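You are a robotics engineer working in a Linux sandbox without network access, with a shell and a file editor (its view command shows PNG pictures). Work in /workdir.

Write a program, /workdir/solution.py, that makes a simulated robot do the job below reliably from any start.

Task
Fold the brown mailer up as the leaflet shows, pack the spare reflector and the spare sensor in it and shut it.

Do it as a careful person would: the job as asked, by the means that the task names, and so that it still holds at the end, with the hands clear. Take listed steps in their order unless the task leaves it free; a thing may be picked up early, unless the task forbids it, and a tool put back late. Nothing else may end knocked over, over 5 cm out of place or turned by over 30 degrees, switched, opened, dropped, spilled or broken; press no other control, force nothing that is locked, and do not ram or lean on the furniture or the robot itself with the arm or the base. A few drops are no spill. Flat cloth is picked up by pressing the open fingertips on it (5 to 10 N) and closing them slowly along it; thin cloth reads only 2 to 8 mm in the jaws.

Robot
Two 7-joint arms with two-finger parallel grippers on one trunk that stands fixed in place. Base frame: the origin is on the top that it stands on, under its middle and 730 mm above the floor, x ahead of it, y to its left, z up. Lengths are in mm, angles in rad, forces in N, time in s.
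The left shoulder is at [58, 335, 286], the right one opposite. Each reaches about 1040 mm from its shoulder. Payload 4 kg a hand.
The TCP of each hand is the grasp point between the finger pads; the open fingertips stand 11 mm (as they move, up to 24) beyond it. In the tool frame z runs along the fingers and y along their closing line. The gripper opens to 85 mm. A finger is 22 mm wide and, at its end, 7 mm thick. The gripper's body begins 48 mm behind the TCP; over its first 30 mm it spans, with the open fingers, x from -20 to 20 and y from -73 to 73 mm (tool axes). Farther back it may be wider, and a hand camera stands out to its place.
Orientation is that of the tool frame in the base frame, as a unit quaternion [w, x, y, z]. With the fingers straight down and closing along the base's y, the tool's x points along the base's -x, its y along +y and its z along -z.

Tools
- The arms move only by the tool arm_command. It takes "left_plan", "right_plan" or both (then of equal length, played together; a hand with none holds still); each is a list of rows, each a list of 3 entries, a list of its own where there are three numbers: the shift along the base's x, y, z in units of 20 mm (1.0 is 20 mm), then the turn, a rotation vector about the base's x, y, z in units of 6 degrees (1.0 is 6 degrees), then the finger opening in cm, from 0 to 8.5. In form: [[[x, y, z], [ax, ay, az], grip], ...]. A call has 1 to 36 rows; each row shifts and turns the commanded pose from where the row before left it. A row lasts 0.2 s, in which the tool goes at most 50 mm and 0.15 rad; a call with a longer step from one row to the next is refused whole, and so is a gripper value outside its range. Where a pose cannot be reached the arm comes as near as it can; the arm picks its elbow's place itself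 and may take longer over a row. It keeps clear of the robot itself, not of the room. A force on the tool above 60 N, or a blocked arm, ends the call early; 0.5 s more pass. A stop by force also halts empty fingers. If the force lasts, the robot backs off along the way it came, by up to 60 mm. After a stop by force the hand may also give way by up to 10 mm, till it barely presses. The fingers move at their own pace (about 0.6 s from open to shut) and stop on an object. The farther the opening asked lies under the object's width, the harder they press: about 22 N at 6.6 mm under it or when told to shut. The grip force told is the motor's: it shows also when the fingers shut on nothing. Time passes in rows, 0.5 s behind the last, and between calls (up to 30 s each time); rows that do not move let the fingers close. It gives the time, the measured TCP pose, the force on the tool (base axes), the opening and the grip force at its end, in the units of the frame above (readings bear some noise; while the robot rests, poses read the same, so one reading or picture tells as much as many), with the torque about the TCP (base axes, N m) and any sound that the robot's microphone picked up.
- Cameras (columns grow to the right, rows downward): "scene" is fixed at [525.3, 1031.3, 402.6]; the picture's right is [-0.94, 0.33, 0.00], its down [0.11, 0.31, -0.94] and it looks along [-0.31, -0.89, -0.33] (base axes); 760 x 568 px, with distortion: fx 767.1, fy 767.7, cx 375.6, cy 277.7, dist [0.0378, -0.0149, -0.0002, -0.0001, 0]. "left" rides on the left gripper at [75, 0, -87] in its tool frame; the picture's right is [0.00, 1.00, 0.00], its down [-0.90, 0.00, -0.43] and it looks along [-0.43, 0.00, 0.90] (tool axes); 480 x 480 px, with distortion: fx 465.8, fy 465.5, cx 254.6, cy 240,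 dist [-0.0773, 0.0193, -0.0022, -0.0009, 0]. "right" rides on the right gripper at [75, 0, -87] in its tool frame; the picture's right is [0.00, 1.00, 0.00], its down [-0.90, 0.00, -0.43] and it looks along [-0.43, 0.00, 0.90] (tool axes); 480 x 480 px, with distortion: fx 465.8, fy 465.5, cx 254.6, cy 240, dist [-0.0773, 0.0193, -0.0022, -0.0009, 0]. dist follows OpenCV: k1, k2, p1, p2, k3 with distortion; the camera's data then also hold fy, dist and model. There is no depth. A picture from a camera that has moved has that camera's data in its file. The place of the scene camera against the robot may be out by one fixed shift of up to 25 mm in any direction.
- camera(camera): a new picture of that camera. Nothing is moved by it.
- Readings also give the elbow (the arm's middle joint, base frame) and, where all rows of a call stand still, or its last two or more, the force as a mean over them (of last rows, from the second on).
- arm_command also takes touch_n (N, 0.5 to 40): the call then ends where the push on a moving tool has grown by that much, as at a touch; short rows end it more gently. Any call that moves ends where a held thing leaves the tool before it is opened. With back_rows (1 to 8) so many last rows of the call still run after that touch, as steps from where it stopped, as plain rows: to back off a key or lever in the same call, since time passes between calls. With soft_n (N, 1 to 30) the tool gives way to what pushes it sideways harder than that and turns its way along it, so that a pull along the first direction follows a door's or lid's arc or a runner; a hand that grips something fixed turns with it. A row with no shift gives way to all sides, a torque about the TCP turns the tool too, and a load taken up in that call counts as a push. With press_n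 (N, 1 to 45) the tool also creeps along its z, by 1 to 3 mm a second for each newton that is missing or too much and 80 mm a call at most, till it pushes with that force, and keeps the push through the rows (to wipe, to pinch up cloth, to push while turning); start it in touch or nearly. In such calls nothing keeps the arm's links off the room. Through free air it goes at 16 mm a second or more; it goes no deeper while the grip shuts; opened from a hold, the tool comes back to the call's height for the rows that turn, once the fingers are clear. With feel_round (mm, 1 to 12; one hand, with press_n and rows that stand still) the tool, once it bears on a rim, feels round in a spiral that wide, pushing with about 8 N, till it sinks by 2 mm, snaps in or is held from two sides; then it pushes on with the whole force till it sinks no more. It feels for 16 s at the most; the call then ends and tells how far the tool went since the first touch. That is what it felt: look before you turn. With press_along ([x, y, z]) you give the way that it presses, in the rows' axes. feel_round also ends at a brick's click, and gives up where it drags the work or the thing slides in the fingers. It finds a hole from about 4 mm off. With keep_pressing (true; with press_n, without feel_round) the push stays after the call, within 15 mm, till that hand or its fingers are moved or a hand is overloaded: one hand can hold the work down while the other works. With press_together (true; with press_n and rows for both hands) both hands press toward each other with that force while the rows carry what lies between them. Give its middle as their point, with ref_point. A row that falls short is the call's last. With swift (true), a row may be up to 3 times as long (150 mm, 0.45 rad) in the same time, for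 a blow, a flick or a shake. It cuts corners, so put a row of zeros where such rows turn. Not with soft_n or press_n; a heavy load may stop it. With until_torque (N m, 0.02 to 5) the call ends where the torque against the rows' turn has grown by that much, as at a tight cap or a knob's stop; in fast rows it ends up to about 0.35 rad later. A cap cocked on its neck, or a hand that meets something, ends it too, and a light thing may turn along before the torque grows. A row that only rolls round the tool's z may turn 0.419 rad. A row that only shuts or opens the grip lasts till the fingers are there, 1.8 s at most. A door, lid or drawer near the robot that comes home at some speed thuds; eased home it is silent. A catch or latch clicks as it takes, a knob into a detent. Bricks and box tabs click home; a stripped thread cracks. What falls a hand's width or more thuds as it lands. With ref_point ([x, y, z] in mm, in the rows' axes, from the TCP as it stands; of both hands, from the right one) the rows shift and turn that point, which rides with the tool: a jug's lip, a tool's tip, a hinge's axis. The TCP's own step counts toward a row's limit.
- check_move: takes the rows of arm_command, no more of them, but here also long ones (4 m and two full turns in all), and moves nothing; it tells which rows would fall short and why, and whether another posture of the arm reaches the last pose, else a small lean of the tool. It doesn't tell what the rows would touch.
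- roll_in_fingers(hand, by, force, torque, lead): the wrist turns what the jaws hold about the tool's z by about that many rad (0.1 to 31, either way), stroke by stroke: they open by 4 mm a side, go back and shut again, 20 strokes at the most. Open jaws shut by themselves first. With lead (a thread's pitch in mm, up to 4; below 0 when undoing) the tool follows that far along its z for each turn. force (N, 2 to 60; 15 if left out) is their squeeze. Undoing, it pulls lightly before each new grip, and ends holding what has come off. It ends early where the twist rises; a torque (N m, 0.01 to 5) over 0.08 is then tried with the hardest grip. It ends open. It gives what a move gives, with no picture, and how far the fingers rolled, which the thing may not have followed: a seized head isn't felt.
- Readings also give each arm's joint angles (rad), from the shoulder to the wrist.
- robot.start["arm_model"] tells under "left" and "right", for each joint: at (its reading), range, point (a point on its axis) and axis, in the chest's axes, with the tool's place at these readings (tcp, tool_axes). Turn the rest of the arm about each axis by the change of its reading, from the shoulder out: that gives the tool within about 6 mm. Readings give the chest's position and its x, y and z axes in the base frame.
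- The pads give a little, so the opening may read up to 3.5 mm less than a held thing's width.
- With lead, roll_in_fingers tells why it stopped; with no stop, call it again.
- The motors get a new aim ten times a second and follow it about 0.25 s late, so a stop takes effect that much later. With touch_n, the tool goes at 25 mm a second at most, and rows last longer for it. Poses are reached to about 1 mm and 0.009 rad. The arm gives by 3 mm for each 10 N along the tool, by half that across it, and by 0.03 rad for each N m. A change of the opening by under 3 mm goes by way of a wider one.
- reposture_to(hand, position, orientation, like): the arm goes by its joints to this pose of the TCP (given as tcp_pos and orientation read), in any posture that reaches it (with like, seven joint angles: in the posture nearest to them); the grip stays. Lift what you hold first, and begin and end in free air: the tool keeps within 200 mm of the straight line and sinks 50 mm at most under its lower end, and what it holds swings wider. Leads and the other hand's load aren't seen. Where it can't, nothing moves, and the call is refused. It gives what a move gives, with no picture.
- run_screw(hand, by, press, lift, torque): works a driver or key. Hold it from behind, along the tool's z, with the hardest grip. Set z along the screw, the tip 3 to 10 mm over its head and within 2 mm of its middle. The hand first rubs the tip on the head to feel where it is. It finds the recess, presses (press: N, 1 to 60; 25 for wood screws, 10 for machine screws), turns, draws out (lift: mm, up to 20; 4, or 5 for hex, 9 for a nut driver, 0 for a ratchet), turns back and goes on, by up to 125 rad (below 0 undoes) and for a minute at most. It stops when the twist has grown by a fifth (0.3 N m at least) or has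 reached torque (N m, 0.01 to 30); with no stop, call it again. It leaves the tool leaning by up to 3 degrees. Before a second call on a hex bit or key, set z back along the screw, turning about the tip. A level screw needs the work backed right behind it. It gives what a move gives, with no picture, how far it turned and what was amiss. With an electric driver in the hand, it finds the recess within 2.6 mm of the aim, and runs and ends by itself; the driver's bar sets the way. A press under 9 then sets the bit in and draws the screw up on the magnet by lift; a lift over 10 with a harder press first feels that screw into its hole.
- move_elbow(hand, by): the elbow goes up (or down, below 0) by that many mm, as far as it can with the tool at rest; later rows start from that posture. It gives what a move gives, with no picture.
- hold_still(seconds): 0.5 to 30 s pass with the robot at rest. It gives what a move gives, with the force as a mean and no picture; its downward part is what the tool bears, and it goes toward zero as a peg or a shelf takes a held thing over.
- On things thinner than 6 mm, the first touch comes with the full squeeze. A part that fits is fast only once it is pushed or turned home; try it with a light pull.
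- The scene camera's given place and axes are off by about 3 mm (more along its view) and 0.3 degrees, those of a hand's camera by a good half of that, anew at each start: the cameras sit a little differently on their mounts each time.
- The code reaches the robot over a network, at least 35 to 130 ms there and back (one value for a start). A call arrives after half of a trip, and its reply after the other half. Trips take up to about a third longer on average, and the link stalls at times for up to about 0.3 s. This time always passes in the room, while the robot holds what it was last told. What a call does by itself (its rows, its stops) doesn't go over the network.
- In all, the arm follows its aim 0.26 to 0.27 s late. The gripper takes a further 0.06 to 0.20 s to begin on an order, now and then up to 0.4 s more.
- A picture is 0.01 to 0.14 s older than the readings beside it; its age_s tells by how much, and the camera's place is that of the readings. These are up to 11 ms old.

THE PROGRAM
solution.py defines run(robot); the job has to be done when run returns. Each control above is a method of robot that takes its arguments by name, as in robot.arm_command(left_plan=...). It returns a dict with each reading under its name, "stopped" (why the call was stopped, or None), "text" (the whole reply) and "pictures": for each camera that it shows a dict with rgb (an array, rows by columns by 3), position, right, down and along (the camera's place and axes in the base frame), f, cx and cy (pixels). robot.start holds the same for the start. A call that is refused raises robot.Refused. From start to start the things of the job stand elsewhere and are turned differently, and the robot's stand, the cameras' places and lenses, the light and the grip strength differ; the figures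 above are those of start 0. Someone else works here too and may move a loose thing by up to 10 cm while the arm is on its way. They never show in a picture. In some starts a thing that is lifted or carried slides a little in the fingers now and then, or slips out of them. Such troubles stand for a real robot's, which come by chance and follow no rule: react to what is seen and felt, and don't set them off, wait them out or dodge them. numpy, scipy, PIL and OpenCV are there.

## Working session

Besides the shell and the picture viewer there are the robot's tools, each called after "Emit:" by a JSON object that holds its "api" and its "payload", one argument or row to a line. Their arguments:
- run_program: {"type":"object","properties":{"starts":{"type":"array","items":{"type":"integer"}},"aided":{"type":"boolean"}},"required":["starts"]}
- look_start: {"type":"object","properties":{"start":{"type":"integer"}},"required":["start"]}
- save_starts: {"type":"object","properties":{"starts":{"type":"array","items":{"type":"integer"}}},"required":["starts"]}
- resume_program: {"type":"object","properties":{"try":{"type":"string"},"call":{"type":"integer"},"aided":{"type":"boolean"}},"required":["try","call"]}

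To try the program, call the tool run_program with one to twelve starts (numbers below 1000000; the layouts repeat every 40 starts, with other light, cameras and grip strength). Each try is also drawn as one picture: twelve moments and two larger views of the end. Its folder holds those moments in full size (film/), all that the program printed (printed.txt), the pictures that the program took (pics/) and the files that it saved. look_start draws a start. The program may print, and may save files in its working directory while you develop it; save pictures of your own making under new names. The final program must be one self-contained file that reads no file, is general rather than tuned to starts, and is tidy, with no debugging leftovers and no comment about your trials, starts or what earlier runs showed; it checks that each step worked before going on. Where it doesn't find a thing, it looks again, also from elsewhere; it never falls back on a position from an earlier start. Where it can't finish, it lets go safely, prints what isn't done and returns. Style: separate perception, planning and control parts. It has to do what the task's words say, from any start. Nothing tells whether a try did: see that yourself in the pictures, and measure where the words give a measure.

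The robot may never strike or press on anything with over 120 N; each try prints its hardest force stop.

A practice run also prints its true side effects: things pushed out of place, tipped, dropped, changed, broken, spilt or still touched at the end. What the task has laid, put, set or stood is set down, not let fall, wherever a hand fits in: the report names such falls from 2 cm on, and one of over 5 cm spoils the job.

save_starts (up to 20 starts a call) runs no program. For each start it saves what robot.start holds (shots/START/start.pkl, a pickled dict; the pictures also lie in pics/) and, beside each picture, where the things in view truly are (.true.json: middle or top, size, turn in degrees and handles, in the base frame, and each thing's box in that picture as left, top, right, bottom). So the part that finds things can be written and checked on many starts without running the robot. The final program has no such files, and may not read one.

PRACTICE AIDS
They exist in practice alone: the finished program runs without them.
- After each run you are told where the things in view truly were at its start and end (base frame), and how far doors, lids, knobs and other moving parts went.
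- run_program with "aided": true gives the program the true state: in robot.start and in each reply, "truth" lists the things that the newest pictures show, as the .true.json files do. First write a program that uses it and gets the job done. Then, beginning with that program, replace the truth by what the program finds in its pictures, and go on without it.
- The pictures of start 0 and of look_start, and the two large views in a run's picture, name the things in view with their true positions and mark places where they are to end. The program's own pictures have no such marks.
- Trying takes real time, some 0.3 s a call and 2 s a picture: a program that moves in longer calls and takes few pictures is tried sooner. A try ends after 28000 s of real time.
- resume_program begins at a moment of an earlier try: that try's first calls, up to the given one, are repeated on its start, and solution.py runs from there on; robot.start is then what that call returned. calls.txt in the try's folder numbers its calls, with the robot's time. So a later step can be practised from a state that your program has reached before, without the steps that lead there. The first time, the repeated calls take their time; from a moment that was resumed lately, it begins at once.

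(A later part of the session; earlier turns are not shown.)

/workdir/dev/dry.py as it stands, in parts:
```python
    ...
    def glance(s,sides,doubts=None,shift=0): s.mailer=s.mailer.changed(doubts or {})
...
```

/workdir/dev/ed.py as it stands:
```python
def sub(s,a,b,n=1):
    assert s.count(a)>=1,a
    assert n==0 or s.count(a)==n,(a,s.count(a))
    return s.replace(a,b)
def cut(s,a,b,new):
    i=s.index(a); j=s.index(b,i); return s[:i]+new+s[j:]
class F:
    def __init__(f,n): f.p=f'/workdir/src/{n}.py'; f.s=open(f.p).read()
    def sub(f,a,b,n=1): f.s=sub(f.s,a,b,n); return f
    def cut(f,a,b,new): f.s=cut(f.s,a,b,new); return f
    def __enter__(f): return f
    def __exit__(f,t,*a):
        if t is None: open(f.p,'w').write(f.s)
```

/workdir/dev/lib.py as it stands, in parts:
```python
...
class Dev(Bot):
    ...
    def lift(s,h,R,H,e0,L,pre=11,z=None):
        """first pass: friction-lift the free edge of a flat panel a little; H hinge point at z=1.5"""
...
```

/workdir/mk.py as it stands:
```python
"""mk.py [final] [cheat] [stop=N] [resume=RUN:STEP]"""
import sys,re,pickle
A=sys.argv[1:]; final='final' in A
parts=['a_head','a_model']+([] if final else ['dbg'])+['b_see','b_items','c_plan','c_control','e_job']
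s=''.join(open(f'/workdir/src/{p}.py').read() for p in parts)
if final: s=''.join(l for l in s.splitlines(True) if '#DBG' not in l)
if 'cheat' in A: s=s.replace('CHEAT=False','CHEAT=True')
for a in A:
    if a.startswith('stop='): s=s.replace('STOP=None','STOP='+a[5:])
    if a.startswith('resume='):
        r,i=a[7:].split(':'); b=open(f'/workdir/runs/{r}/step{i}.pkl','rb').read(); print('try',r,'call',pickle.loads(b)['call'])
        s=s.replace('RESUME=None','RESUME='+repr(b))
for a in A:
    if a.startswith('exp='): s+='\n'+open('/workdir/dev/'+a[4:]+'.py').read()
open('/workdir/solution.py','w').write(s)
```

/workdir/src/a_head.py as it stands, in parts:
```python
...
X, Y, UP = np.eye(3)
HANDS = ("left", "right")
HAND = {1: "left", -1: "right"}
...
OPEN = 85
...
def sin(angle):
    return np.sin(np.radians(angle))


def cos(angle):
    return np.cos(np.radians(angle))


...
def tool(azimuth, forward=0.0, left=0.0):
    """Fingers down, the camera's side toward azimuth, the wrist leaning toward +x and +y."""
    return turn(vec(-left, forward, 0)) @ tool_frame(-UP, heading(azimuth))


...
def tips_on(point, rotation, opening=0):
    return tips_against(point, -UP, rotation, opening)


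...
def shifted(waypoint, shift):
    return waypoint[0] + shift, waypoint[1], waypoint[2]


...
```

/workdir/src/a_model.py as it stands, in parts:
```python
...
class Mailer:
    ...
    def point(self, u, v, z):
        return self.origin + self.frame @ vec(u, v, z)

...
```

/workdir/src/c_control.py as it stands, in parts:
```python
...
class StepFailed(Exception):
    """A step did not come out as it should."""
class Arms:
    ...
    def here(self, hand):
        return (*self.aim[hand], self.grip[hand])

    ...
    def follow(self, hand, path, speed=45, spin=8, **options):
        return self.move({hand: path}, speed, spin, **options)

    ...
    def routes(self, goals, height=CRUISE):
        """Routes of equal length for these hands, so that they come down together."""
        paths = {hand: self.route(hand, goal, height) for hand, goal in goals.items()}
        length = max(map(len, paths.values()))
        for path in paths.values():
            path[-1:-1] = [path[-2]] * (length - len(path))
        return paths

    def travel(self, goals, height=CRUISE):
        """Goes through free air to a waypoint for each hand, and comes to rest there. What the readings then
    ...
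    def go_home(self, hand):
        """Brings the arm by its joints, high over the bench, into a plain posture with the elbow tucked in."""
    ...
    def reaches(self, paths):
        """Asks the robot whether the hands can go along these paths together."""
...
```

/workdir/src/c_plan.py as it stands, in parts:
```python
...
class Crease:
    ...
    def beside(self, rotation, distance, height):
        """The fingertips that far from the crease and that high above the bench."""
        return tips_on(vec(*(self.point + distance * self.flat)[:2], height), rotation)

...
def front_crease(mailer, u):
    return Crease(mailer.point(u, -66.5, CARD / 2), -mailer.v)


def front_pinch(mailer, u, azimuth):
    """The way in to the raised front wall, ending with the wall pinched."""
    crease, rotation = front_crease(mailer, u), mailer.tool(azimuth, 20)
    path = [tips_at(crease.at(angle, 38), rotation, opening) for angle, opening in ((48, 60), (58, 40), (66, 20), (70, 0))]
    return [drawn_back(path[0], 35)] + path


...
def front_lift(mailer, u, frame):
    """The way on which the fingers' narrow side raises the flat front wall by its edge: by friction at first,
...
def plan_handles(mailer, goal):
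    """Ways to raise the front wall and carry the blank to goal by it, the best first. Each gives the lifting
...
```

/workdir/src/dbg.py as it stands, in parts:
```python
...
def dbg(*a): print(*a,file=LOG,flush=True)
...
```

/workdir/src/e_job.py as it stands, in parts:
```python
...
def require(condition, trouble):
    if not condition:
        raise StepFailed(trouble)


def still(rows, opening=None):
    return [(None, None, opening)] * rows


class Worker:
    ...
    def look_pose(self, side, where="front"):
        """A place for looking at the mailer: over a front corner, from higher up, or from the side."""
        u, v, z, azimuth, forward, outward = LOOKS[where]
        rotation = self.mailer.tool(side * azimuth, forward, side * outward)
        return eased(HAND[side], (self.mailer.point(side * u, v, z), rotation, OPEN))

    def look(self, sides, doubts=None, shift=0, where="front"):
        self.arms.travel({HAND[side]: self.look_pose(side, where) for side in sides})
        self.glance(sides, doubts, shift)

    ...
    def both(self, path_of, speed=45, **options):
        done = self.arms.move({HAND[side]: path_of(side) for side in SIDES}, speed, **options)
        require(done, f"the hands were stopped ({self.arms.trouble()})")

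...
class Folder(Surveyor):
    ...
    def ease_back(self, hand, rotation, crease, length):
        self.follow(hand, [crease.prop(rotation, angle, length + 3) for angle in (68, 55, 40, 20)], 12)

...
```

```bash
cd /workdir && python3 - <<'E'
import sys
sys.path.insert(0,'dev')
from ed import F
with F('c_plan') as f:
    f.cut('def front_lift(mailer, u, frame):','def plan_handles','''def front_lift(mailer, u, frame):
    """The two strokes in which the fingers' narrow side raises the flat front wall by its edge: a short one by
    friction, and a long one from below."""
    crease, rotation = front_crease(mailer, u), mailer.tool(*frame)
    short = ((0, -7, -5), (0, -7, 3), (0, -7, 3), (0, 10, 3), (10, 13, 3), (20, 15, 3), (30, 15, 4))
    long = ((0, -3, -22), (0, -10, -14), (0, -10, -2), (10, 10, 9), (20, 10, 10), (32, 10, 13), (45, 9, 16), (57, 7, 18),
            (68, 5, 18), (80, 3, 18))
    return [[crease.beside(rotation, 63 * cos(angle) + 11 - bite, 63 * sin(angle) - under) for angle, bite, under in stroke]
            for stroke in (short, long)]


''')
    f.sub('''        lift, pinch = front_lift(mailer, side * u, (0, 0, side * lean)), front_pinch(mailer, side * u, side * azimuth)[-1]
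        poses = [lift[0], lift[-1], pinch]''','''        _, lift = front_lift(mailer, side * u, (0, 0, side * lean))
        pinch = front_pinch(mailer, side * u, side * azimuth)[-1]
        poses = [lift[2], lift[-1], pinch]''')
with F('e_job') as f:
    f.cut('''        for side, u, lifting, azimuth, place, frame in plan_handles''','''        path = front_pinch(self.mailer, u, azimuth)''','''        for hand in HANDS:
            self.arms.go_home(hand)
        self.both(lambda side: [shifted(self.arms.here(HAND[side]), -150 * UP)])
        for side, u, lifting, azimuth, place, frame in plan_handles(self.mailer, self.work)[:25]:
            hand, pin = HAND[side], tips_on(self.mailer.point(*place), self.mailer.tool(*frame), OPEN)
            goals = {hand: self.look_pose(side), HAND[-side]: shifted(pin, 150 * UP)}
            paths = self.arms.routes(goals)
            paths[HAND[-side]] += [pin]
            paths[hand] += still(1) + front_lift(self.mailer, u, lifting)[1][2::7]
            if self.arms.reaches(paths):
                break
        else:
            raise StepFailed("the hands cannot get at the front wall")
        dbg("handle", side, u, lifting, azimuth, place, frame)  #DBG
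        self.arms.travel(goals)
        self.pin(HAND[-side], place, frame, 42)
        expected = self.mailer
        self.glance([side])
        require(np.linalg.norm(self.mailer.point(*place) - expected.point(*place)) < 20, "the blank has been moved")
        if self.mailer["front"] < 31:
            short, long = front_lift(self.mailer, u, lifting)
            self.arms.travel({hand: short[0]}, 130)
            self.follow(hand, short[1:], 4)
            self.follow(hand, long, 8)
            self.ease_back(hand, long[0][1], front_crease(self.mailer, u), 63)
            self.look([side], {"front": 36}, 8)
            require(self.mailer["front"] > 30, "the front wall did not rise")
''')
    f.sub('folds, tries=3','folds, tries=4')
E
python3 mk.py && python3 dev/dry.py 2 2>&1 | tail -3; rm -f step*.pkl; ls shots/3 shots/3/pics; cat dev/model.py | head -40
```

```text
shut_lid 1678 !! 212 {'hh': 18} {'left': array([329.2, 130. , 183.7]), 'right': array([ 230.9, -130. ,  189.7])}
Done: the mailer is folded, packed and shut.
calls 216 time 559.0
shots/3:
pics
start.pkl

shots/3/pics:
000_left.json
000_left.png
000_left.true.json
000_right.json
000_right.png
000_right.true.json
000_scene.json
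000_scene.png
000_scene.true.json
import numpy as np, cv2, pickle
from base import *
def mir(pts): return [(-a,b) for a,b in pts][::-1]
# panels in the flat blank frame: name:(parent,pivot,axis,outline)
PAN={'base':(None,None,None,[(-108,-66.5),(108,-66.5),(108,66.5),(-108,66.5)]),
 'F':('base',(0,-66.5),(-1,0),[(-105.5,-129.5),(105.5,-129.5),(105.5,-66.5),(-105.5,-66.5)]),
 'B':('base',(0,66.5),(1,0),[(-105.5,66.5),(105.5,66.5),(105.5,129.5),(-105.5,129.5)]),
 'Lid':('B',(0,129.5),(1,0),[(-97.5,129.5),(97.5,129.5),(97.5,259.5),(-97.5,259.5)]),
 'T':('Lid',(0,259.5),(1,0),[(-92.5,259.5),(92.5,259.5),(92.5,298),(87,310),(75,315.5),(-75,315.5),(-87,310),(-92.5,298)])}
for s,n in ((1,'r'),(-1,'l')):
    m=lambda p:[(s*a,b) for a,b in p][::s]
    ear=[(104.5,69.5),(163,69.5),(167,73.5),(167,111.5),(142,125),(104.5,127.5)]
    PAN[n+'be']=('B',(s*104.5,0),(0,-s),m(ear))
    PAN[n+'fe']=('F',(s*104.5,0),(0,-s),m([(a,-b) for a,b in ear][::-1]))
    PAN[n+'O']=('base',(s*108,0),(0,-s),m([(108,-66.5),(114,-68),(171,-68),(171,68),(114,68),(108,66.5)]))
    PAN[n+'T']=(n+'O',(s*171,0),(0,-s),m([(171,-64),(178,-64),(178,64),(171,64)]))
    PAN[n+'I']=(n+'T',(s*178,0),(0,-s),m([(178,-64),(239,-61),(239,61),(178,64)]))
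    PAN[n+'W']=('Lid',(s*96.5,0),(0,-s),m([(96.5,131),(104,132.5),(116,138.5),(126,148.5),(138,165.5),(151,186),(151,233),(96.5,252.5)]))
def panels(ang):
    T={}
    for n,(par,pv,ax,o) in PAN.items():
        if par is None: T[n]=(np.eye(3),np.zeros(3)); continue
        Rp,tp=T[par]; R=rv(A([*ax,0])*rad(ang.get(n,0))); c=A([*pv,1.5])
        T[n]=(Rp@R,tp+Rp@(c-R@c))
    return T
def boxpts(lo,hi,st):
    g=[np.linspace(a,b,max(2,int((b-a)/st)+1)) for a,b in zip(lo,hi)]
    P=np.stack(np.meshgrid(*g,indexing='ij'),-1).reshape(-1,3)
    return P[((P==lo)|(P==hi)).any(1)]
_hc={}
def hand(w):
    w=round(w)
    if w in _hc: return _hc[w]
    t=tipz(w); parts={'pad':[],'fing':[],'link':[]}
    for s in(1,-1):
        S=A([1,s,1])
        parts['pad'].append(boxpts(A([-11,w/2,t-37.5]),A([11,w/2+7,t]),2.5)*S)
        parts['fing'].append(boxpts(A([-8,w/2+7,t-42]),A([8,w/2+13,t-6.5]),2.5)*S)
        a=w/85
        for (y0,z0,y1,z1,r,hx) in ((w/2+7,t-44,13,-81,6,19.5),(w/2+25,t-50,56+12*np.sqrt(a),-64-21*a,6,13),(w/2+7,t-44,w/2+25,t-50,5,8),(56+12*np.sqrt(a),-64-21*a,30,-87,7,10)):
```

Emit:
{"api": "run_program", "payload": {
  "starts": [0,4,8,11,16,19,21,23,24,25],
  "aided": true
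}}

```text
start 0: the program ran to its end; ended at 734 s after 283 calls; force stops 0; side effects: none; picture: runs/056_start0/film.png
truly, at the start (base frame, mm): brown mailer middle [258.0, 75.0, 2.0], turned 58.0 degrees; spare reflector middle [244.0, 467.0, 9.0], turned -116.0 degrees; brown mailer inside top [254.0, 77.0, 3.0], turned 58.0 degrees; spare sensor middle [95.0, -134.0, 11.0], turned -32.0 degrees; brown mailer front wall middle [340.0, 22.0, 2.0], turned to 0.0 degrees (shut 90.0, open 0.0); brown mailer right front ear middle [412.0, 137.0, 2.0], turned to -0.0 degrees (shut 90.0, open 0.0); brown mailer right outer wall middle [333.0, 193.0, 2.0], turned to 0.0 degrees (shut 90.0, open 0.0); brown mailer left front ear middle [267.0, -91.0, 2.0], turned to -0.0 degrees (shut 90.0, open 0.0); brown mailer right wall top middle [352.0, 222.0, 2.0], turned to 0.0 degrees (shut 90.0, open 0.0); brown mailer left outer wall middle [183.0, -43.0, 2.0], turned to 0.0 degrees (shut 90.0, open 0.0); brown mailer right inner wall middle [370.0, 251.0, 2.0], turned to 0.0 degrees (shut 90.0, open 0.0); brown mailer back wall middle [175.0, 128.0, 2.0], turned to -0.0 degrees (shut 90.0, open 0.0); brown mailer left wall top middle [164.0, -73.0, 2.0], turned to 0.0 degrees (shut 90.0, open 0.0); brown mailer right back ear middle [249.0, 240.0, 2.0], turned to 0.0 degrees (shut 90.0, open 0.0); brown mailer left inner wall middle [145.0, -102.0, 2.0], turned to 0.0 degrees (shut 90.0, open 0.0); brown mailer left back ear middle [104.0, 13.0, 2.0], turned to 0.0 degrees (shut 90.0, open 0.0)
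truly, at the end (base frame, mm): brown mailer middle [286.0, 0.0, 2.0], turned 90.0 degrees; brown mailer right wall top middle [287.0, 105.0, 65.0], turned to 85.7 degrees (shut 90.0, open 0.0); brown mailer left wall top middle [285.0, -105.0, 65.0], turned to 84.3 degrees (shut 90.0, open 0.0); brown mailer left front ear middle [323.0, -105.0, 33.0], turned to 89.6 degrees (shut 90.0, open 0.0); brown mailer right front ear middle [325.0, 105.0, 33.0], turned to 89.6 degrees (shut 90.0, open 0.0); brown mailer right outer wall middle [287.0, 109.0, 33.0], turned to 89.6 degrees (shut 90.0, open 0.0); brown mailer left outer wall middle [285.0, -108.0, 33.0], turned to 89.6 degrees (shut 90.0, open 0.0); brown mailer right lid wing middle [283.0, 98.0, 39.0], turned to 89.0 degrees (shut 90.0, open 0.0); brown mailer left lid wing middle [281.0, -97.0, 39.0], turned to 89.0 degrees (shut 90.0, open 0.0); brown mailer right inner wall middle [287.0, 102.0, 34.0], turned to 93.7 degrees (shut 90.0, open 0.0); brown mailer left inner wall middle [285.0, -101.0, 34.0], turned to 95.0 degrees (shut 90.0, open 0.0); brown mailer lid middle [281.0, 0.0, 62.0], turned to 94.9 degrees (shut 90.0, open 0.0); brown mailer front wall middle [354.0, 0.0, 33.0], turned to 87.1 degrees (shut 90.0, open 0.0); brown mailer tuck flap middle [348.0, 0.0, 32.0], turned to 84.2 degrees (shut 90.0, open 0.0); brown mailer back wall middle [218.0, 1.0, 33.0], turned to 87.1 degrees (shut 90.0, open 0.0)
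truly, parts that move: brown mailer front wall turns from 90 (shut) to 0 (open) degrees: 0 at the start, 0 to 161.9 on the way, 87.1 at the end; brown mailer right front ear turns from 90 (shut) to 0 (open) degrees: -0 at the start, -78.8 to 171.2 on the way, 89.6 at the end; brown mailer right outer wall turns from 90 (shut) to 0 (open) degrees: 0 at the start, -0.1 to 90.4 on the way, 89.6 at the end; brown mailer left front ear turns from 90 (shut) to 0 (open) degrees: -0 at the start, -78.8 to 166.7 on the way, 89.6 at the end; brown mailer right wall top turns from 90 (shut) to 0 (open) degrees: 0 at the start, 0 to 96.2 on the way, 85.7 at the end; brown mailer left outer wall turns from 90 (shut) to 0 (open) degrees: 0 at the start, -0.1 to 90.4 on the way, 89.6 at the end; brown mailer right inner wall turns from 90 (shut) to 0 (open) degrees: 0 at the start, 0 to 108.9 on the way, 93.7 at the end; brown mailer back wall turns from 90 (shut) to 0 (open) degrees: -0 at the start, -0 to 88.3 on the way, 87.1 at the end
crease side: an ear does not stay turned in
Done: the mailer is folded, packed and shut.

start 4: the program ran to its end; ended at 668 s after 265 calls; force stops 0; side effects: none; picture: runs/056_start4/film.png
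truly, at the start (base frame, mm): brown mailer middle [202.0, 122.0, 2.0], turned 54.0 degrees; spare reflector middle [192.0, 409.0, 9.0], turned 178.0 degrees; brown mailer inside top [199.0, 125.0, 3.0], turned 54.0 degrees; spare sensor middle [98.0, -193.0, 11.0], turned -145.0 degrees; brown mailer front wall middle [281.0, 65.0, 2.0], turned to 0.0 degrees (shut 90.0, open 0.0); brown mailer right front ear middle [360.0, 175.0, 2.0], turned to -0.0 degrees (shut 90.0, open 0.0); brown mailer left front ear middle [201.0, -44.0, 2.0], turned to -0.0 degrees (shut 90.0, open 0.0); brown mailer right outer wall middle [285.0, 236.0, 2.0], turned to 0.0 degrees (shut 90.0, open 0.0); brown mailer right wall top middle [305.0, 264.0, 2.0], turned to 0.0 degrees (shut 90.0, open 0.0); brown mailer right inner wall middle [325.0, 292.0, 2.0], turned to 0.0 degrees (shut 90.0, open 0.0); brown mailer left outer wall middle [120.0, 9.0, 2.0], turned to 0.0 degrees (shut 90.0, open 0.0); brown mailer left wall top middle [100.0, -19.0, 2.0], turned to 0.0 degrees (shut 90.0, open 0.0); brown mailer back wall middle [123.0, 180.0, 2.0], turned to -0.0 degrees (shut 90.0, open 0.0); brown mailer right back ear middle [203.0, 288.0, 2.0], turned to 0.0 degrees (shut 90.0, open 0.0); brown mailer left inner wall middle [79.0, -47.0, 2.0], turned to 0.0 degrees (shut 90.0, open 0.0); brown mailer left back ear middle [45.0, 70.0, 2.0], turned to 0.0 degrees (shut 90.0, open 0.0)
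truly, at the end (base frame, mm): brown mailer middle [283.0, -2.0, 2.0], turned 91.0 degrees; brown mailer right wall top middle [282.0, 104.0, 65.0], turned to 85.2 degrees (shut 90.0, open 0.0); brown mailer left wall top middle [284.0, -107.0, 65.0], turned to 82.3 degrees (shut 90.0, open 0.0); brown mailer right front ear middle [321.0, 104.0, 34.0], turned to 89.6 degrees (shut 90.0, open 0.0); brown mailer left front ear middle [323.0, -106.0, 34.0], turned to 89.6 degrees (shut 90.0, open 0.0); brown mailer right outer wall middle [282.0, 107.0, 33.0], turned to 89.5 degrees (shut 90.0, open 0.0); brown mailer right lid wing middle [277.0, 96.0, 39.0], turned to 89.0 degrees (shut 90.0, open 0.0); brown mailer right inner wall middle [282.0, 100.0, 34.0], turned to 94.1 degrees (shut 90.0, open 0.0); brown mailer left outer wall middle [284.0, -110.0, 33.0], turned to 89.6 degrees (shut 90.0, open 0.0); brown mailer left lid wing middle [280.0, -99.0, 39.0], turned to 89.0 degrees (shut 90.0, open 0.0); brown mailer left inner wall middle [284.0, -103.0, 34.0], turned to 97.0 degrees (shut 90.0, open 0.0); brown mailer lid middle [278.0, -2.0, 62.0], turned to 95.6 degrees (shut 90.0, open 0.0); brown mailer front wall middle [352.0, -1.0, 33.0], turned to 86.2 degrees (shut 90.0, open 0.0); brown mailer tuck flap middle [345.0, -1.0, 32.0], turned to 83.4 degrees (shut 90.0, open 0.0); brown mailer back wall middle [215.0, -2.0, 33.0], turned to 86.4 degrees (shut 90.0, open 0.0)
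truly, parts that move: brown mailer front wall turns from 90 (shut) to 0 (open) degrees: 0 at the start, 0 to 161.7 on the way, 86.2 at the end; brown mailer right front ear turns from 90 (shut) to 0 (open) degrees: -0 at the start, -78.8 to 170.4 on the way, 89.6 at the end; brown mailer left front ear turns from 90 (shut) to 0 (open) degrees: -0 at the start, -78.8 to 164.5 on the way, 89.6 at the end; brown mailer right outer wall turns from 90 (shut) to 0 (open) degrees: 0 at the start, -0.1 to 90.4 on the way, 89.5 at the end; brown mailer right wall top turns from 90 (shut) to 0 (open) degrees: 0 at the start, -0.1 to 94.5 on the way, 85.2 at the end; brown mailer right inner wall turns from 90 (shut) to 0 (open) degrees: 0 at the start, 0 to 109.2 on the way, 94.1 at the end; brown mailer left outer wall turns from 90 (shut) to 0 (open) degrees: 0 at the start, -0.1 to 90.4 on the way, 89.6 at the end; brown mailer left wall top turns from 90 (shut) to 0 (open) degrees: 0 at the start, 0 to 88.8 on the way, 82.3 at the end
Done: the mailer is folded, packed and shut.

start 8: the program ran to its end; ended at 814 s after 366 calls; force stops 0; side effects: none; picture: runs/056_start8/film.png
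truly, at the start (base frame, mm): brown mailer middle [229.0, -67.0, 2.0], turned 81.0 degrees; spare reflector middle [305.0, 293.0, 9.0], turned 6.0 degrees; brown mailer inside top [225.0, -67.0, 3.0], turned 81.0 degrees; spare sensor middle [151.0, -409.0, 11.0], turned -141.0 degrees; lid middle [280.0, -860.0, 22.0], turned -90.0 degrees; brown mailer right front ear middle [346.0, 51.0, 2.0], turned to -0.0 degrees (shut 90.0, open 0.0); brown mailer right wall top middle [256.0, 105.0, 2.0], turned to 0.0 degrees (shut 90.0, open 0.0); brown mailer right outer wall middle [251.0, 71.0, 2.0], turned to 0.0 degrees (shut 90.0, open 0.0); brown mailer right inner wall middle [262.0, 139.0, 2.0], turned to 0.0 degrees (shut 90.0, open 0.0); brown mailer front wall middle [326.0, -83.0, 2.0], turned to 0.0 degrees (shut 90.0, open 0.0); brown mailer right back ear middle [155.0, 81.0, 2.0], turned to 0.0 degrees (shut 90.0, open 0.0); penetrating oil can middle [280.0, -860.0, -51.0], turned -90.0 degrees; dustpan middle [420.0, -950.0, 399.0], turned -90.0 degrees; brown mailer back wall middle [132.0, -52.0, 2.0], turned to -0.0 degrees (shut 90.0, open 0.0); leaflet middle [-127.0, -454.0, 133.0], turned 94.0 degrees; brown mailer left inner wall middle [196.0, -274.0, 2.0], turned to 0.0 degrees (shut 90.0, open 0.0)
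truly, at the end (base frame, mm): brown mailer middle [279.0, 1.0, 2.0], turned 89.0 degrees; brown mailer left wall top middle [276.0, -104.0, 65.0], turned to 80.4 degrees (shut 90.0, open 0.0); brown mailer right wall top middle [281.0, 106.0, 65.0], turned to 84.2 degrees (shut 90.0, open 0.0); brown mailer left front ear middle [315.0, -105.0, 34.0], turned to 89.6 degrees (shut 90.0, open 0.0); brown mailer right front ear middle [320.0, 105.0, 34.0], turned to 89.6 degrees (shut 90.0, open 0.0); brown mailer left outer wall middle [276.0, -108.0, 33.0], turned to 89.6 degrees (shut 90.0, open 0.0); brown mailer right outer wall middle [281.0, 109.0, 33.0], turned to 89.6 degrees (shut 90.0, open 0.0); brown mailer left lid wing middle [274.0, -97.0, 39.0], turned to 89.0 degrees (shut 90.0, open 0.0); brown mailer right lid wing middle [278.0, 98.0, 39.0], turned to 89.0 degrees (shut 90.0, open 0.0); brown mailer left inner wall middle [277.0, -101.0, 35.0], turned to 98.9 degrees (shut 90.0, open 0.0); brown mailer right inner wall middle [281.0, 102.0, 34.0], turned to 95.1 degrees (shut 90.0, open 0.0); brown mailer lid middle [275.0, 1.0, 62.0], turned to 93.9 degrees (shut 90.0, open 0.0); brown mailer front wall middle [348.0, -1.0, 33.0], turned to 86.1 degrees (shut 90.0, open 0.0); brown mailer tuck flap middle [341.0, -1.0, 32.0], turned to 85.3 degrees (shut 90.0, open 0.0); brown mailer back wall middle [211.0, 2.0, 33.0], turned to 88.2 degrees (shut 90.0, open 0.0)
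truly, parts that move: brown mailer right front ear turns from 90 (shut) to 0 (open) degrees: -0 at the start, -78.8 to 170.3 on the way, 89.6 at the end; brown mailer right wall top turns from 90 (shut) to 0 (open) degrees: 0 at the start, 0 to 94.9 on the way, 84.2 at the end; brown mailer right outer wall turns from 90 (shut) to 0 (open) degrees: 0 at the start, -0.1 to 90.4 on the way, 89.6 at the end; brown mailer right inner wall turns from 90 (shut) to 0 (open) degrees: 0 at the start, 0 to 110 on the way, 95.1 at the end; brown mailer front wall turns from 90 (shut) to 0 (open) degrees: 0 at the start, 0 to 161.9 on the way, 86.1 at the end; brown mailer right back ear turns from 90 (shut) to 0 (open) degrees: 0 at the start, 0 to 172 on the way, 89.6 at the end; brown mailer back wall turns from 90 (shut) to 0 (open) degrees: -0 at the start, -0 to 90.3 on the way, 88.2 at the end; brown mailer left inner wall turns from 90 (shut) to 0 (open) degrees: 0 at the start, 0 to 110.3 on the way, 98.9 at the end
pack: the sensor is not where it was seen
prepare lid: the left hand was stopped (out of reach)
prepare lid: the left hand was stopped (out of reach)
Done: the mailer is folded, packed and shut.

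start 11: the program ran to its end; ended at 628 s after 251 calls; force stops 0; side effects: none; picture: runs/056_start11/film.png
truly, at the start (base frame, mm): brown mailer middle [219.0, -35.0, 2.0], turned 91.0 degrees; spare reflector middle [278.0, 355.0, 9.0], turned 46.0 degrees; brown mailer inside top [215.0, -35.0, 3.0], turned 91.0 degrees; spare sensor middle [183.0, -407.0, 11.0], turned 97.0 degrees; brown mailer right front ear middle [315.0, 100.0, 2.0], turned to -0.0 degrees (shut 90.0, open 0.0); brown mailer left front ear middle [317.0, -169.0, 2.0], turned to -0.0 degrees (shut 90.0, open 0.0); brown mailer front wall middle [317.0, -34.0, 2.0], turned to 0.0 degrees (shut 90.0, open 0.0); brown mailer left inner wall middle [221.0, -245.0, 2.0], turned to 0.0 degrees (shut 90.0, open 0.0); brown mailer right outer wall middle [218.0, 105.0, 2.0], turned to 0.0 degrees (shut 90.0, open 0.0); brown mailer right wall top middle [218.0, 139.0, 2.0], turned to 0.0 degrees (shut 90.0, open 0.0); brown mailer right inner wall middle [217.0, 174.0, 2.0], turned to 0.0 degrees (shut 90.0, open 0.0); brown mailer left wall top middle [221.0, -210.0, 2.0], turned to 0.0 degrees (shut 90.0, open 0.0); brown mailer left outer wall middle [220.0, -175.0, 2.0], turned to 0.0 degrees (shut 90.0, open 0.0)
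truly, at the end (base frame, mm): brown mailer middle [278.0, 4.0, 2.0], turned 91.0 degrees; brown mailer right wall top middle [276.0, 109.0, 65.0], turned to 81.0 degrees (shut 90.0, open 0.0); brown mailer left wall top middle [280.0, -101.0, 65.0], turned to 79.3 degrees (shut 90.0, open 0.0); brown mailer right front ear middle [316.0, 110.0, 34.0], turned to 89.5 degrees (shut 90.0, open 0.0); brown mailer left front ear middle [320.0, -101.0, 34.0], turned to 89.6 degrees (shut 90.0, open 0.0); brown mailer right outer wall middle [276.0, 112.0, 33.0], turned to 89.6 degrees (shut 90.0, open 0.0); brown mailer left outer wall middle [280.0, -105.0, 33.0], turned to 89.6 degrees (shut 90.0, open 0.0); brown mailer right lid wing middle [272.0, 101.0, 39.0], turned to 89.0 degrees (shut 90.0, open 0.0); brown mailer right inner wall middle [276.0, 105.0, 35.0], turned to 98.3 degrees (shut 90.0, open 0.0); brown mailer left lid wing middle [276.0, -94.0, 39.0], turned to 89.1 degrees (shut 90.0, open 0.0); brown mailer left inner wall middle [280.0, -98.0, 35.0], turned to 99.9 degrees (shut 90.0, open 0.0); brown mailer lid middle [273.0, 4.0, 62.0], turned to 95.2 degrees (shut 90.0, open 0.0); brown mailer front wall middle [348.0, 5.0, 33.0], turned to 84.9 degrees (shut 90.0, open 0.0); brown mailer tuck flap middle [340.0, 5.0, 32.0], turned to 83.8 degrees (shut 90.0, open 0.0); brown mailer back wall middle [210.0, 3.0, 33.0], turned to 86.8 degrees (shut 90.0, open 0.0)
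truly, parts that move: brown mailer right front ear turns from 90 (shut) to 0 (open) degrees: -0 at the start, -78.8 to 164.9 on the way, 89.5 at the end; brown mailer left front ear turns from 90 (shut) to 0 (open) degrees: -0 at the start, -78.8 to 166.5 on the way, 89.6 at the end; brown mailer front wall turns from 90 (shut) to 0 (open) degrees: 0 at the start, 0 to 161.7 on the way, 84.9 at the end; brown mailer left inner wall turns from 90 (shut) to 0 (open) degrees: 0 at the start, 0 to 110.7 on the way, 99.9 at the end; brown mailer right outer wall turns from 90 (shut) to 0 (open) degrees: 0 at the start, -0.1 to 90.4 on the way, 89.6 at the end; brown mailer right wall top turns from 90 (shut) to 0 (open) degrees: 0 at the start, 0 to 93.1 on the way, 81 at the end; brown mailer right inner wall turns from 90 (shut) to 0 (open) degrees: 0 at the start, 0 to 108.5 on the way, 98.3 at the end; brown mailer left wall top turns from 90 (shut) to 0 (open) degrees: 0 at the start, -0.1 to 83.4 on the way, 79.3 at the end
Done: the mailer is folded, packed and shut.

start 16: the program ran to its end; ended at 644 s after 259 calls; force stops 0; side effects: none; picture: runs/056_start16/film.png
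truly, at the start (base frame, mm): brown mailer middle [250.0, -128.0, 2.0], turned 81.0 degrees; spare reflector middle [148.0, 209.0, 9.0], turned -46.0 degrees; brown mailer inside top [246.0, -128.0, 3.0], turned 81.0 degrees; spare sensor middle [297.0, -478.0, 11.0], turned -171.0 degrees; brown mailer right front ear middle [367.0, -10.0, 2.0], turned to -0.0 degrees (shut 90.0, open 0.0); brown mailer front wall middle [347.0, -144.0, 2.0], turned to 0.0 degrees (shut 90.0, open 0.0); brown mailer right outer wall middle [273.0, 10.0, 2.0], turned to 0.0 degrees (shut 90.0, open 0.0); brown mailer right wall top middle [278.0, 44.0, 2.0], turned to 0.0 degrees (shut 90.0, open 0.0); brown mailer right inner wall middle [284.0, 78.0, 2.0], turned to 0.0 degrees (shut 90.0, open 0.0); brown mailer right back ear middle [176.0, 20.0, 2.0], turned to 0.0 degrees (shut 90.0, open 0.0); brown mailer back wall middle [153.0, -112.0, 2.0], turned to -0.0 degrees (shut 90.0, open 0.0); brown mailer left front ear middle [324.0, -277.0, 2.0], turned to -0.0 degrees (shut 90.0, open 0.0); brown mailer left outer wall middle [228.0, -266.0, 2.0], turned to 0.0 degrees (shut 90.0, open 0.0); brown mailer left wall top middle [222.0, -301.0, 2.0], turned to 0.0 degrees (shut 90.0, open 0.0); brown mailer right lid wing middle [76.0, 22.0, 2.0], turned to 0.0 degrees (shut 90.0, open 0.0); brown mailer left back ear middle [133.0, -246.0, 2.0], turned to 0.0 degrees (shut 90.0, open 0.0)
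truly, at the end (base frame, mm): brown mailer middle [279.0, -1.0, 2.0], turned 90.0 degrees; brown mailer right wall top middle [279.0, 104.0, 65.0], turned to 83.2 degrees (shut 90.0, open 0.0); brown mailer left wall top middle [280.0, -107.0, 65.0], turned to 81.0 degrees (shut 90.0, open 0.0); brown mailer left front ear middle [318.0, -106.0, 34.0], turned to 89.6 degrees (shut 90.0, open 0.0); brown mailer right front ear middle [317.0, 104.0, 34.0], turned to 89.6 degrees (shut 90.0, open 0.0); brown mailer right outer wall middle [279.0, 107.0, 33.0], turned to 89.6 degrees (shut 90.0, open 0.0); brown mailer left outer wall middle [280.0, -110.0, 33.0], turned to 89.6 degrees (shut 90.0, open 0.0); brown mailer right lid wing middle [275.0, 96.0, 39.0], turned to 89.0 degrees (shut 90.0, open 0.0); brown mailer left lid wing middle [276.0, -99.0, 39.0], turned to 89.0 degrees (shut 90.0, open 0.0); brown mailer left inner wall middle [280.0, -103.0, 35.0], turned to 98.3 degrees (shut 90.0, open 0.0); brown mailer right inner wall middle [279.0, 100.0, 34.0], turned to 96.1 degrees (shut 90.0, open 0.0); brown mailer lid middle [275.0, -1.0, 62.0], turned to 94.7 degrees (shut 90.0, open 0.0); brown mailer front wall middle [348.0, -1.0, 33.0], turned to 86.6 degrees (shut 90.0, open 0.0); brown mailer tuck flap middle [341.0, -1.0, 32.0], turned to 84.4 degrees (shut 90.0, open 0.0); brown mailer back wall middle [211.0, -2.0, 33.0], turned to 87.3 degrees (shut 90.0, open 0.0)
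truly, parts that move: brown mailer right front ear turns from 90 (shut) to 0 (open) degrees: -0 at the start, -78.8 to 170 on the way, 89.6 at the end; brown mailer front wall turns from 90 (shut) to 0 (open) degrees: 0 at the start, 0 to 161.8 on the way, 86.6 at the end; brown mailer right outer wall turns from 90 (shut) to 0 (open) degrees: 0 at the start, -0.1 to 90.4 on the way, 89.6 at the end; brown mailer right wall top turns from 90 (shut) to 0 (open) degrees: 0 at the start, 0 to 97.3 on the way, 83.2 at the end; brown mailer right inner wall turns from 90 (shut) to 0 (open) degrees: 0 at the start, 0 to 109.6 on the way, 96.1 at the end; brown mailer right back ear turns from 90 (shut) to 0 (open) degrees: 0 at the start, 0 to 172 on the way, 89.6 at the end; brown mailer back wall turns from 90 (shut) to 0 (open) degrees: -0 at the start, -0 to 89.5 on the way, 87.3 at the end; brown mailer left front ear turns from 90 (shut) to 0 (open) degrees: -0 at the start, -78.8 to 165.6 on the way, 89.6 at the end
Done: the mailer is folded, packed and shut.

start 19: the program ran to its end; ended at 655 s after 265 calls; force stops 0; side effects: none; picture: runs/056_start19/film.png
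truly, at the start (base frame, mm): brown mailer middle [209.0, -44.0, 2.0], turned 65.0 degrees; spare reflector middle [186.0, 266.0, 9.0], turned -73.0 degrees; brown mailer inside top [206.0, -42.0, 3.0], turned 65.0 degrees; spare sensor middle [289.0, -433.0, 11.0], turned -125.0 degrees; brown mailer right front ear middle [354.0, 37.0, 2.0], turned to -0.0 degrees (shut 90.0, open 0.0); brown mailer right wall top middle [283.0, 114.0, 2.0], turned to 0.0 degrees (shut 90.0, open 0.0); brown mailer right inner wall middle [298.0, 146.0, 2.0], turned to 0.0 degrees (shut 90.0, open 0.0); brown mailer right outer wall middle [269.0, 83.0, 2.0], turned to 0.0 degrees (shut 90.0, open 0.0); brown mailer front wall middle [298.0, -85.0, 2.0], turned to 0.0 degrees (shut 90.0, open 0.0); brown mailer left front ear middle [240.0, -207.0, 2.0], turned to -0.0 degrees (shut 90.0, open 0.0); brown mailer right back ear middle [179.0, 119.0, 2.0], turned to 0.0 degrees (shut 90.0, open 0.0); brown mailer left wall top middle [136.0, -203.0, 2.0], turned to 0.0 degrees (shut 90.0, open 0.0); brown mailer left outer wall middle [150.0, -171.0, 2.0], turned to 0.0 degrees (shut 90.0, open 0.0); brown mailer back wall middle [120.0, -3.0, 2.0], turned to -0.0 degrees (shut 90.0, open 0.0); brown mailer left inner wall middle [121.0, -234.0, 2.0], turned to 0.0 degrees (shut 90.0, open 0.0)
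truly, at the end (base frame, mm): brown mailer middle [278.0, 4.0, 2.0], turned 90.0 degrees; brown mailer left wall top middle [279.0, -101.0, 65.0], turned to 80.2 degrees (shut 90.0, open 0.0); brown mailer right wall top middle [277.0, 109.0, 65.0], turned to 83.8 degrees (shut 90.0, open 0.0); brown mailer right front ear middle [316.0, 110.0, 33.0], turned to 89.6 degrees (shut 90.0, open 0.0); brown mailer left front ear middle [317.0, -101.0, 33.0], turned to 89.6 degrees (shut 90.0, open 0.0); brown mailer left outer wall middle [279.0, -104.0, 33.0], turned to 89.6 degrees (shut 90.0, open 0.0); brown mailer right outer wall middle [277.0, 113.0, 33.0], turned to 89.6 degrees (shut 90.0, open 0.0); brown mailer left lid wing middle [276.0, -93.0, 39.0], turned to 89.1 degrees (shut 90.0, open 0.0); brown mailer right lid wing middle [274.0, 101.0, 39.0], turned to 89.0 degrees (shut 90.0, open 0.0); brown mailer left inner wall middle [279.0, -97.0, 35.0], turned to 99.1 degrees (shut 90.0, open 0.0); brown mailer right inner wall middle [277.0, 105.0, 34.0], turned to 95.5 degrees (shut 90.0, open 0.0); brown mailer lid middle [275.0, 4.0, 62.0], turned to 93.9 degrees (shut 90.0, open 0.0); brown mailer front wall middle [346.0, 5.0, 33.0], turned to 86.8 degrees (shut 90.0, open 0.0); brown mailer tuck flap middle [340.0, 5.0, 32.0], turned to 85.3 degrees (shut 90.0, open 0.0); brown mailer back wall middle [211.0, 4.0, 33.0], turned to 88.2 degrees (shut 90.0, open 0.0)
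truly, parts that move: brown mailer right front ear turns from 90 (shut) to 0 (open) degrees: -0 at the start, -78.8 to 172 on the way, 89.6 at the end; brown mailer right wall top turns from 90 (shut) to 0 (open) degrees: 0 at the start, 0 to 95.9 on the way, 83.8 at the end; brown mailer right inner wall turns from 90 (shut) to 0 (open) degrees: 0 at the start, 0 to 110.4 on the way, 95.5 at the end; brown mailer right outer wall turns from 90 (shut) to 0 (open) degrees: 0 at the start, -0.1 to 90.4 on the way, 89.6 at the end; brown mailer front wall turns from 90 (shut) to 0 (open) degrees: 0 at the start, 0 to 161.7 on the way, 86.8 at the end; brown mailer left front ear turns from 90 (shut) to 0 (open) degrees: -0 at the start, -78.8 to 167.6 on the way, 89.6 at the end; brown mailer right back ear turns from 90 (shut) to 0 (open) degrees: 0 at the start, 0 to 172 on the way, 89.6 at the end; brown mailer left wall top turns from 90 (shut) to 0 (open) degrees: 0 at the start, 0 to 86.6 on the way, 80.2 at the end
Done: the mailer is folded, packed and shut.

start 21: the program ran to its end; ended at 651 s after 264 calls; force stops 0; side effects: none; picture: runs/056_start21/film.png
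truly, at the start (base frame, mm): brown mailer middle [280.0, -102.0, 2.0], turned 62.0 degrees; spare reflector middle [260.0, 182.0, 9.0], turned -165.0 degrees; brown mailer inside top [277.0, -101.0, 3.0], turned 62.0 degrees; spare sensor middle [208.0, -485.0, 11.0], turned -14.0 degrees; brown mailer right front ear middle [429.0, -28.0, 2.0], turned to -0.0 degrees (shut 90.0, open 0.0); brown mailer right inner wall middle [377.0, 83.0, 2.0], turned to 0.0 degrees (shut 90.0, open 0.0); brown mailer right wall top middle [361.0, 52.0, 2.0], turned to 0.0 degrees (shut 90.0, open 0.0); brown mailer right outer wall middle [345.0, 22.0, 2.0], turned to 0.0 degrees (shut 90.0, open 0.0); brown mailer front wall middle [367.0, -148.0, 2.0], turned to 0.0 degrees (shut 90.0, open 0.0); brown mailer right back ear middle [257.0, 62.0, 2.0], turned to 0.0 degrees (shut 90.0, open 0.0); brown mailer left front ear middle [304.0, -267.0, 2.0], turned to -0.0 degrees (shut 90.0, open 0.0); lid middle [330.0, -860.0, 22.0], turned -90.0 degrees
truly, at the end (base frame, mm): brown mailer middle [280.0, 0.0, 2.0], turned 91.0 degrees; brown mailer left wall top middle [282.0, -105.0, 65.0], turned to 79.8 degrees (shut 90.0, open 0.0); brown mailer right wall top middle [278.0, 105.0, 65.0], turned to 87.7 degrees (shut 90.0, open 0.0); brown mailer left front ear middle [320.0, -104.0, 34.0], turned to 89.6 degrees (shut 90.0, open 0.0); brown mailer right front ear middle [316.0, 106.0, 34.0], turned to 89.6 degrees (shut 90.0, open 0.0); brown mailer left outer wall middle [282.0, -108.0, 33.0], turned to 89.6 degrees (shut 90.0, open 0.0); brown mailer right outer wall middle [278.0, 109.0, 33.0], turned to 89.5 degrees (shut 90.0, open 0.0); brown mailer left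 lid wing middle [278.0, -97.0, 39.0], turned to 89.1 degrees (shut 90.0, open 0.0); brown mailer right lid wing middle [274.0, 97.0, 39.0], turned to 89.0 degrees (shut 90.0, open 0.0); brown mailer left inner wall middle [282.0, -101.0, 35.0], turned to 99.4 degrees (shut 90.0, open 0.0); brown mailer right inner wall middle [278.0, 101.0, 34.0], turned to 91.6 degrees (shut 90.0, open 0.0); brown mailer lid middle [275.0, 0.0, 62.0], turned to 95.0 degrees (shut 90.0, open 0.0); brown mailer front wall middle [348.0, 1.0, 33.0], turned to 86.5 degrees (shut 90.0, open 0.0); brown mailer tuck flap middle [342.0, 1.0, 32.0], turned to 84.0 degrees (shut 90.0, open 0.0); brown mailer back wall middle [212.0, -1.0, 33.0], turned to 87.0 degrees (shut 90.0, open 0.0)
truly, parts that move: brown mailer right front ear turns from 90 (shut) to 0 (open) degrees: -0 at the start, -78.8 to 170.3 on the way, 89.6 at the end; brown mailer right inner wall turns from 90 (shut) to 0 (open) degrees: 0 at the start, 0 to 109.2 on the way, 91.6 at the end; brown mailer right wall top turns from 90 (shut) to 0 (open) degrees: 0 at the start, 0 to 96.3 on the way, 87.7 at the end; brown mailer right outer wall turns from 90 (shut) to 0 (open) degrees: 0 at the start, -0.1 to 90.4 on the way, 89.5 at the end; brown mailer front wall turns from 90 (shut) to 0 (open) degrees: 0 at the start, 0 to 161.8 on the way, 86.5 at the end; brown mailer right back ear turns from 90 (shut) to 0 (open) degrees: 0 at the start, 0 to 172 on the way, 89.6 at the end; brown mailer left front ear turns from 90 (shut) to 0 (open) degrees: -0 at the start, -78.8 to 166.5 on the way, 89.6 at the end; brown mailer left inner wall turns from 90 (shut) to 0 (open) degrees: 0 at the start, 0 to 110.4 on the way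, 99.4 at the end
Done: the mailer is folded, packed and shut.

start 23: the program ran to its end; ended at 704 s after 276 calls; force stops 0; side effects: none; picture: runs/056_start23/film.png
truly, at the start (base frame, mm): brown mailer middle [198.0, 89.0, 2.0], turned 58.0 degrees; spare reflector middle [164.0, 402.0, 9.0], turned 45.0 degrees; brown mailer inside top [195.0, 91.0, 3.0], turned 58.0 degrees; spare sensor middle [44.0, -241.0, 11.0], turned 2.0 degrees; brown mailer front wall middle [281.0, 37.0, 2.0], turned to 0.0 degrees (shut 90.0, open 0.0); brown mailer right front ear middle [352.0, 152.0, 2.0], turned to -0.0 degrees (shut 90.0, open 0.0); brown mailer right outer wall middle [273.0, 207.0, 2.0], turned to 0.0 degrees (shut 90.0, open 0.0); brown mailer right inner wall middle [309.0, 266.0, 2.0], turned to 0.0 degrees (shut 90.0, open 0.0); brown mailer right wall top middle [291.0, 237.0, 2.0], turned to 0.0 degrees (shut 90.0, open 0.0); brown mailer left front ear middle [209.0, -77.0, 2.0], turned to -0.0 degrees (shut 90.0, open 0.0); brown mailer left outer wall middle [124.0, -30.0, 2.0], turned to 0.0 degrees (shut 90.0, open 0.0); brown mailer right back ear middle [188.0, 254.0, 2.0], turned to 0.0 degrees (shut 90.0, open 0.0); brown mailer back wall middle [115.0, 141.0, 2.0], turned to -0.0 degrees (shut 90.0, open 0.0); brown mailer left wall top middle [106.0, -60.0, 2.0], turned to 0.0 degrees (shut 90.0, open 0.0); brown mailer left inner wall middle [87.0, -89.0, 2.0], turned to 0.0 degrees (shut 90.0, open 0.0)
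truly, at the end (base frame, mm): brown mailer middle [281.0, -3.0, 2.0], turned 90.0 degrees; brown mailer left wall top middle [282.0, -108.0, 65.0], turned to 80.4 degrees (shut 90.0, open 0.0); brown mailer right wall top middle [281.0, 102.0, 65.0], turned to 85.3 degrees (shut 90.0, open 0.0); brown mailer left front ear middle [320.0, -108.0, 33.0], turned to 89.6 degrees (shut 90.0, open 0.0); brown mailer right front ear middle [318.0, 103.0, 33.0], turned to 89.6 degrees (shut 90.0, open 0.0); brown mailer left outer wall middle [282.0, -111.0, 33.0], turned to 89.6 degrees (shut 90.0, open 0.0); brown mailer right outer wall middle [281.0, 106.0, 33.0], turned to 89.6 degrees (shut 90.0, open 0.0); brown mailer left lid wing middle [279.0, -100.0, 39.0], turned to 89.1 degrees (shut 90.0, open 0.0); brown mailer right lid wing middle [277.0, 95.0, 39.0], turned to 89.0 degrees (shut 90.0, open 0.0); brown mailer left inner wall middle [282.0, -104.0, 35.0], turned to 98.9 degrees (shut 90.0, open 0.0); brown mailer right inner wall middle [281.0, 99.0, 34.0], turned to 94.0 degrees (shut 90.0, open 0.0); brown mailer lid middle [277.0, -3.0, 62.0], turned to 94.2 degrees (shut 90.0, open 0.0); brown mailer front wall middle [349.0, -2.0, 33.0], turned to 87.5 degrees (shut 90.0, open 0.0); brown mailer tuck flap middle [344.0, -2.0, 32.0], turned to 85.0 degrees (shut 90.0, open 0.0); brown mailer back wall middle [214.0, -3.0, 33.0], turned to 87.8 degrees (shut 90.0, open 0.0)
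truly, parts that move: brown mailer front wall turns from 90 (shut) to 0 (open) degrees: 0 at the start, 0 to 161.7 on the way, 87.5 at the end; brown mailer right front ear turns from 90 (shut) to 0 (open) degrees: -0 at the start, -78.9 to 171.4 on the way, 89.6 at the end; brown mailer right outer wall turns from 90 (shut) to 0 (open) degrees: 0 at the start, -0.1 to 90.4 on the way, 89.6 at the end; brown mailer right inner wall turns from 90 (shut) to 0 (open) degrees: 0 at the start, 0 to 109.3 on the way, 94 at the end; brown mailer right wall top turns from 90 (shut) to 0 (open) degrees: 0 at the start, 0 to 98.6 on the way, 85.3 at the end; brown mailer left front ear turns from 90 (shut) to 0 (open) degrees: -0 at the start, -78.9 to 166.8 on the way, 89.6 at the end; brown mailer left outer wall turns from 90 (shut) to 0 (open) degrees: 0 at the start, -0.1 to 90.4 on the way, 89.6 at the end; brown mailer right back ear turns from 90 (shut) to 0 (open) degrees: 0 at the start, 0 to 172 on the way, 89.6 at the end
Done: the mailer is folded, packed and shut.

start 24: the program ran to its end; ended at 651 s after 268 calls; force stops 0; side effects: none; picture: runs/056_start24/film.png
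truly, at the start (base frame, mm): brown mailer middle [214.0, -132.0, 2.0], turned 75.0 degrees; spare reflector middle [268.0, 199.0, 9.0], turned 180.0 degrees; spare sensor middle [243.0, -549.0, 11.0], turned 109.0 degrees; brown mailer right front ear middle [343.0, -27.0, 2.0], turned to -0.0 degrees (shut 90.0, open 0.0); brown mailer front wall middle [309.0, -158.0, 2.0], turned to 0.0 degrees (shut 90.0, open 0.0); brown mailer right outer wall middle [251.0, 3.0, 2.0], turned to 0.0 degrees (shut 90.0, open 0.0); brown mailer right wall top middle [260.0, 37.0, 2.0], turned to 0.0 degrees (shut 90.0, open 0.0); brown mailer right inner wall middle [269.0, 70.0, 2.0], turned to 0.0 degrees (shut 90.0, open 0.0); brown mailer left front ear middle [272.0, -288.0, 2.0], turned to -0.0 degrees (shut 90.0, open 0.0); brown mailer back wall middle [120.0, -107.0, 2.0], turned to -0.0 degrees (shut 90.0, open 0.0); brown mailer left inner wall middle [160.0, -334.0, 2.0], turned to 0.0 degrees (shut 90.0, open 0.0); brown mailer left outer wall middle [178.0, -267.0, 2.0], turned to 0.0 degrees (shut 90.0, open 0.0); brown mailer left wall top middle [169.0, -301.0, 2.0], turned to 0.0 degrees (shut 90.0, open 0.0)
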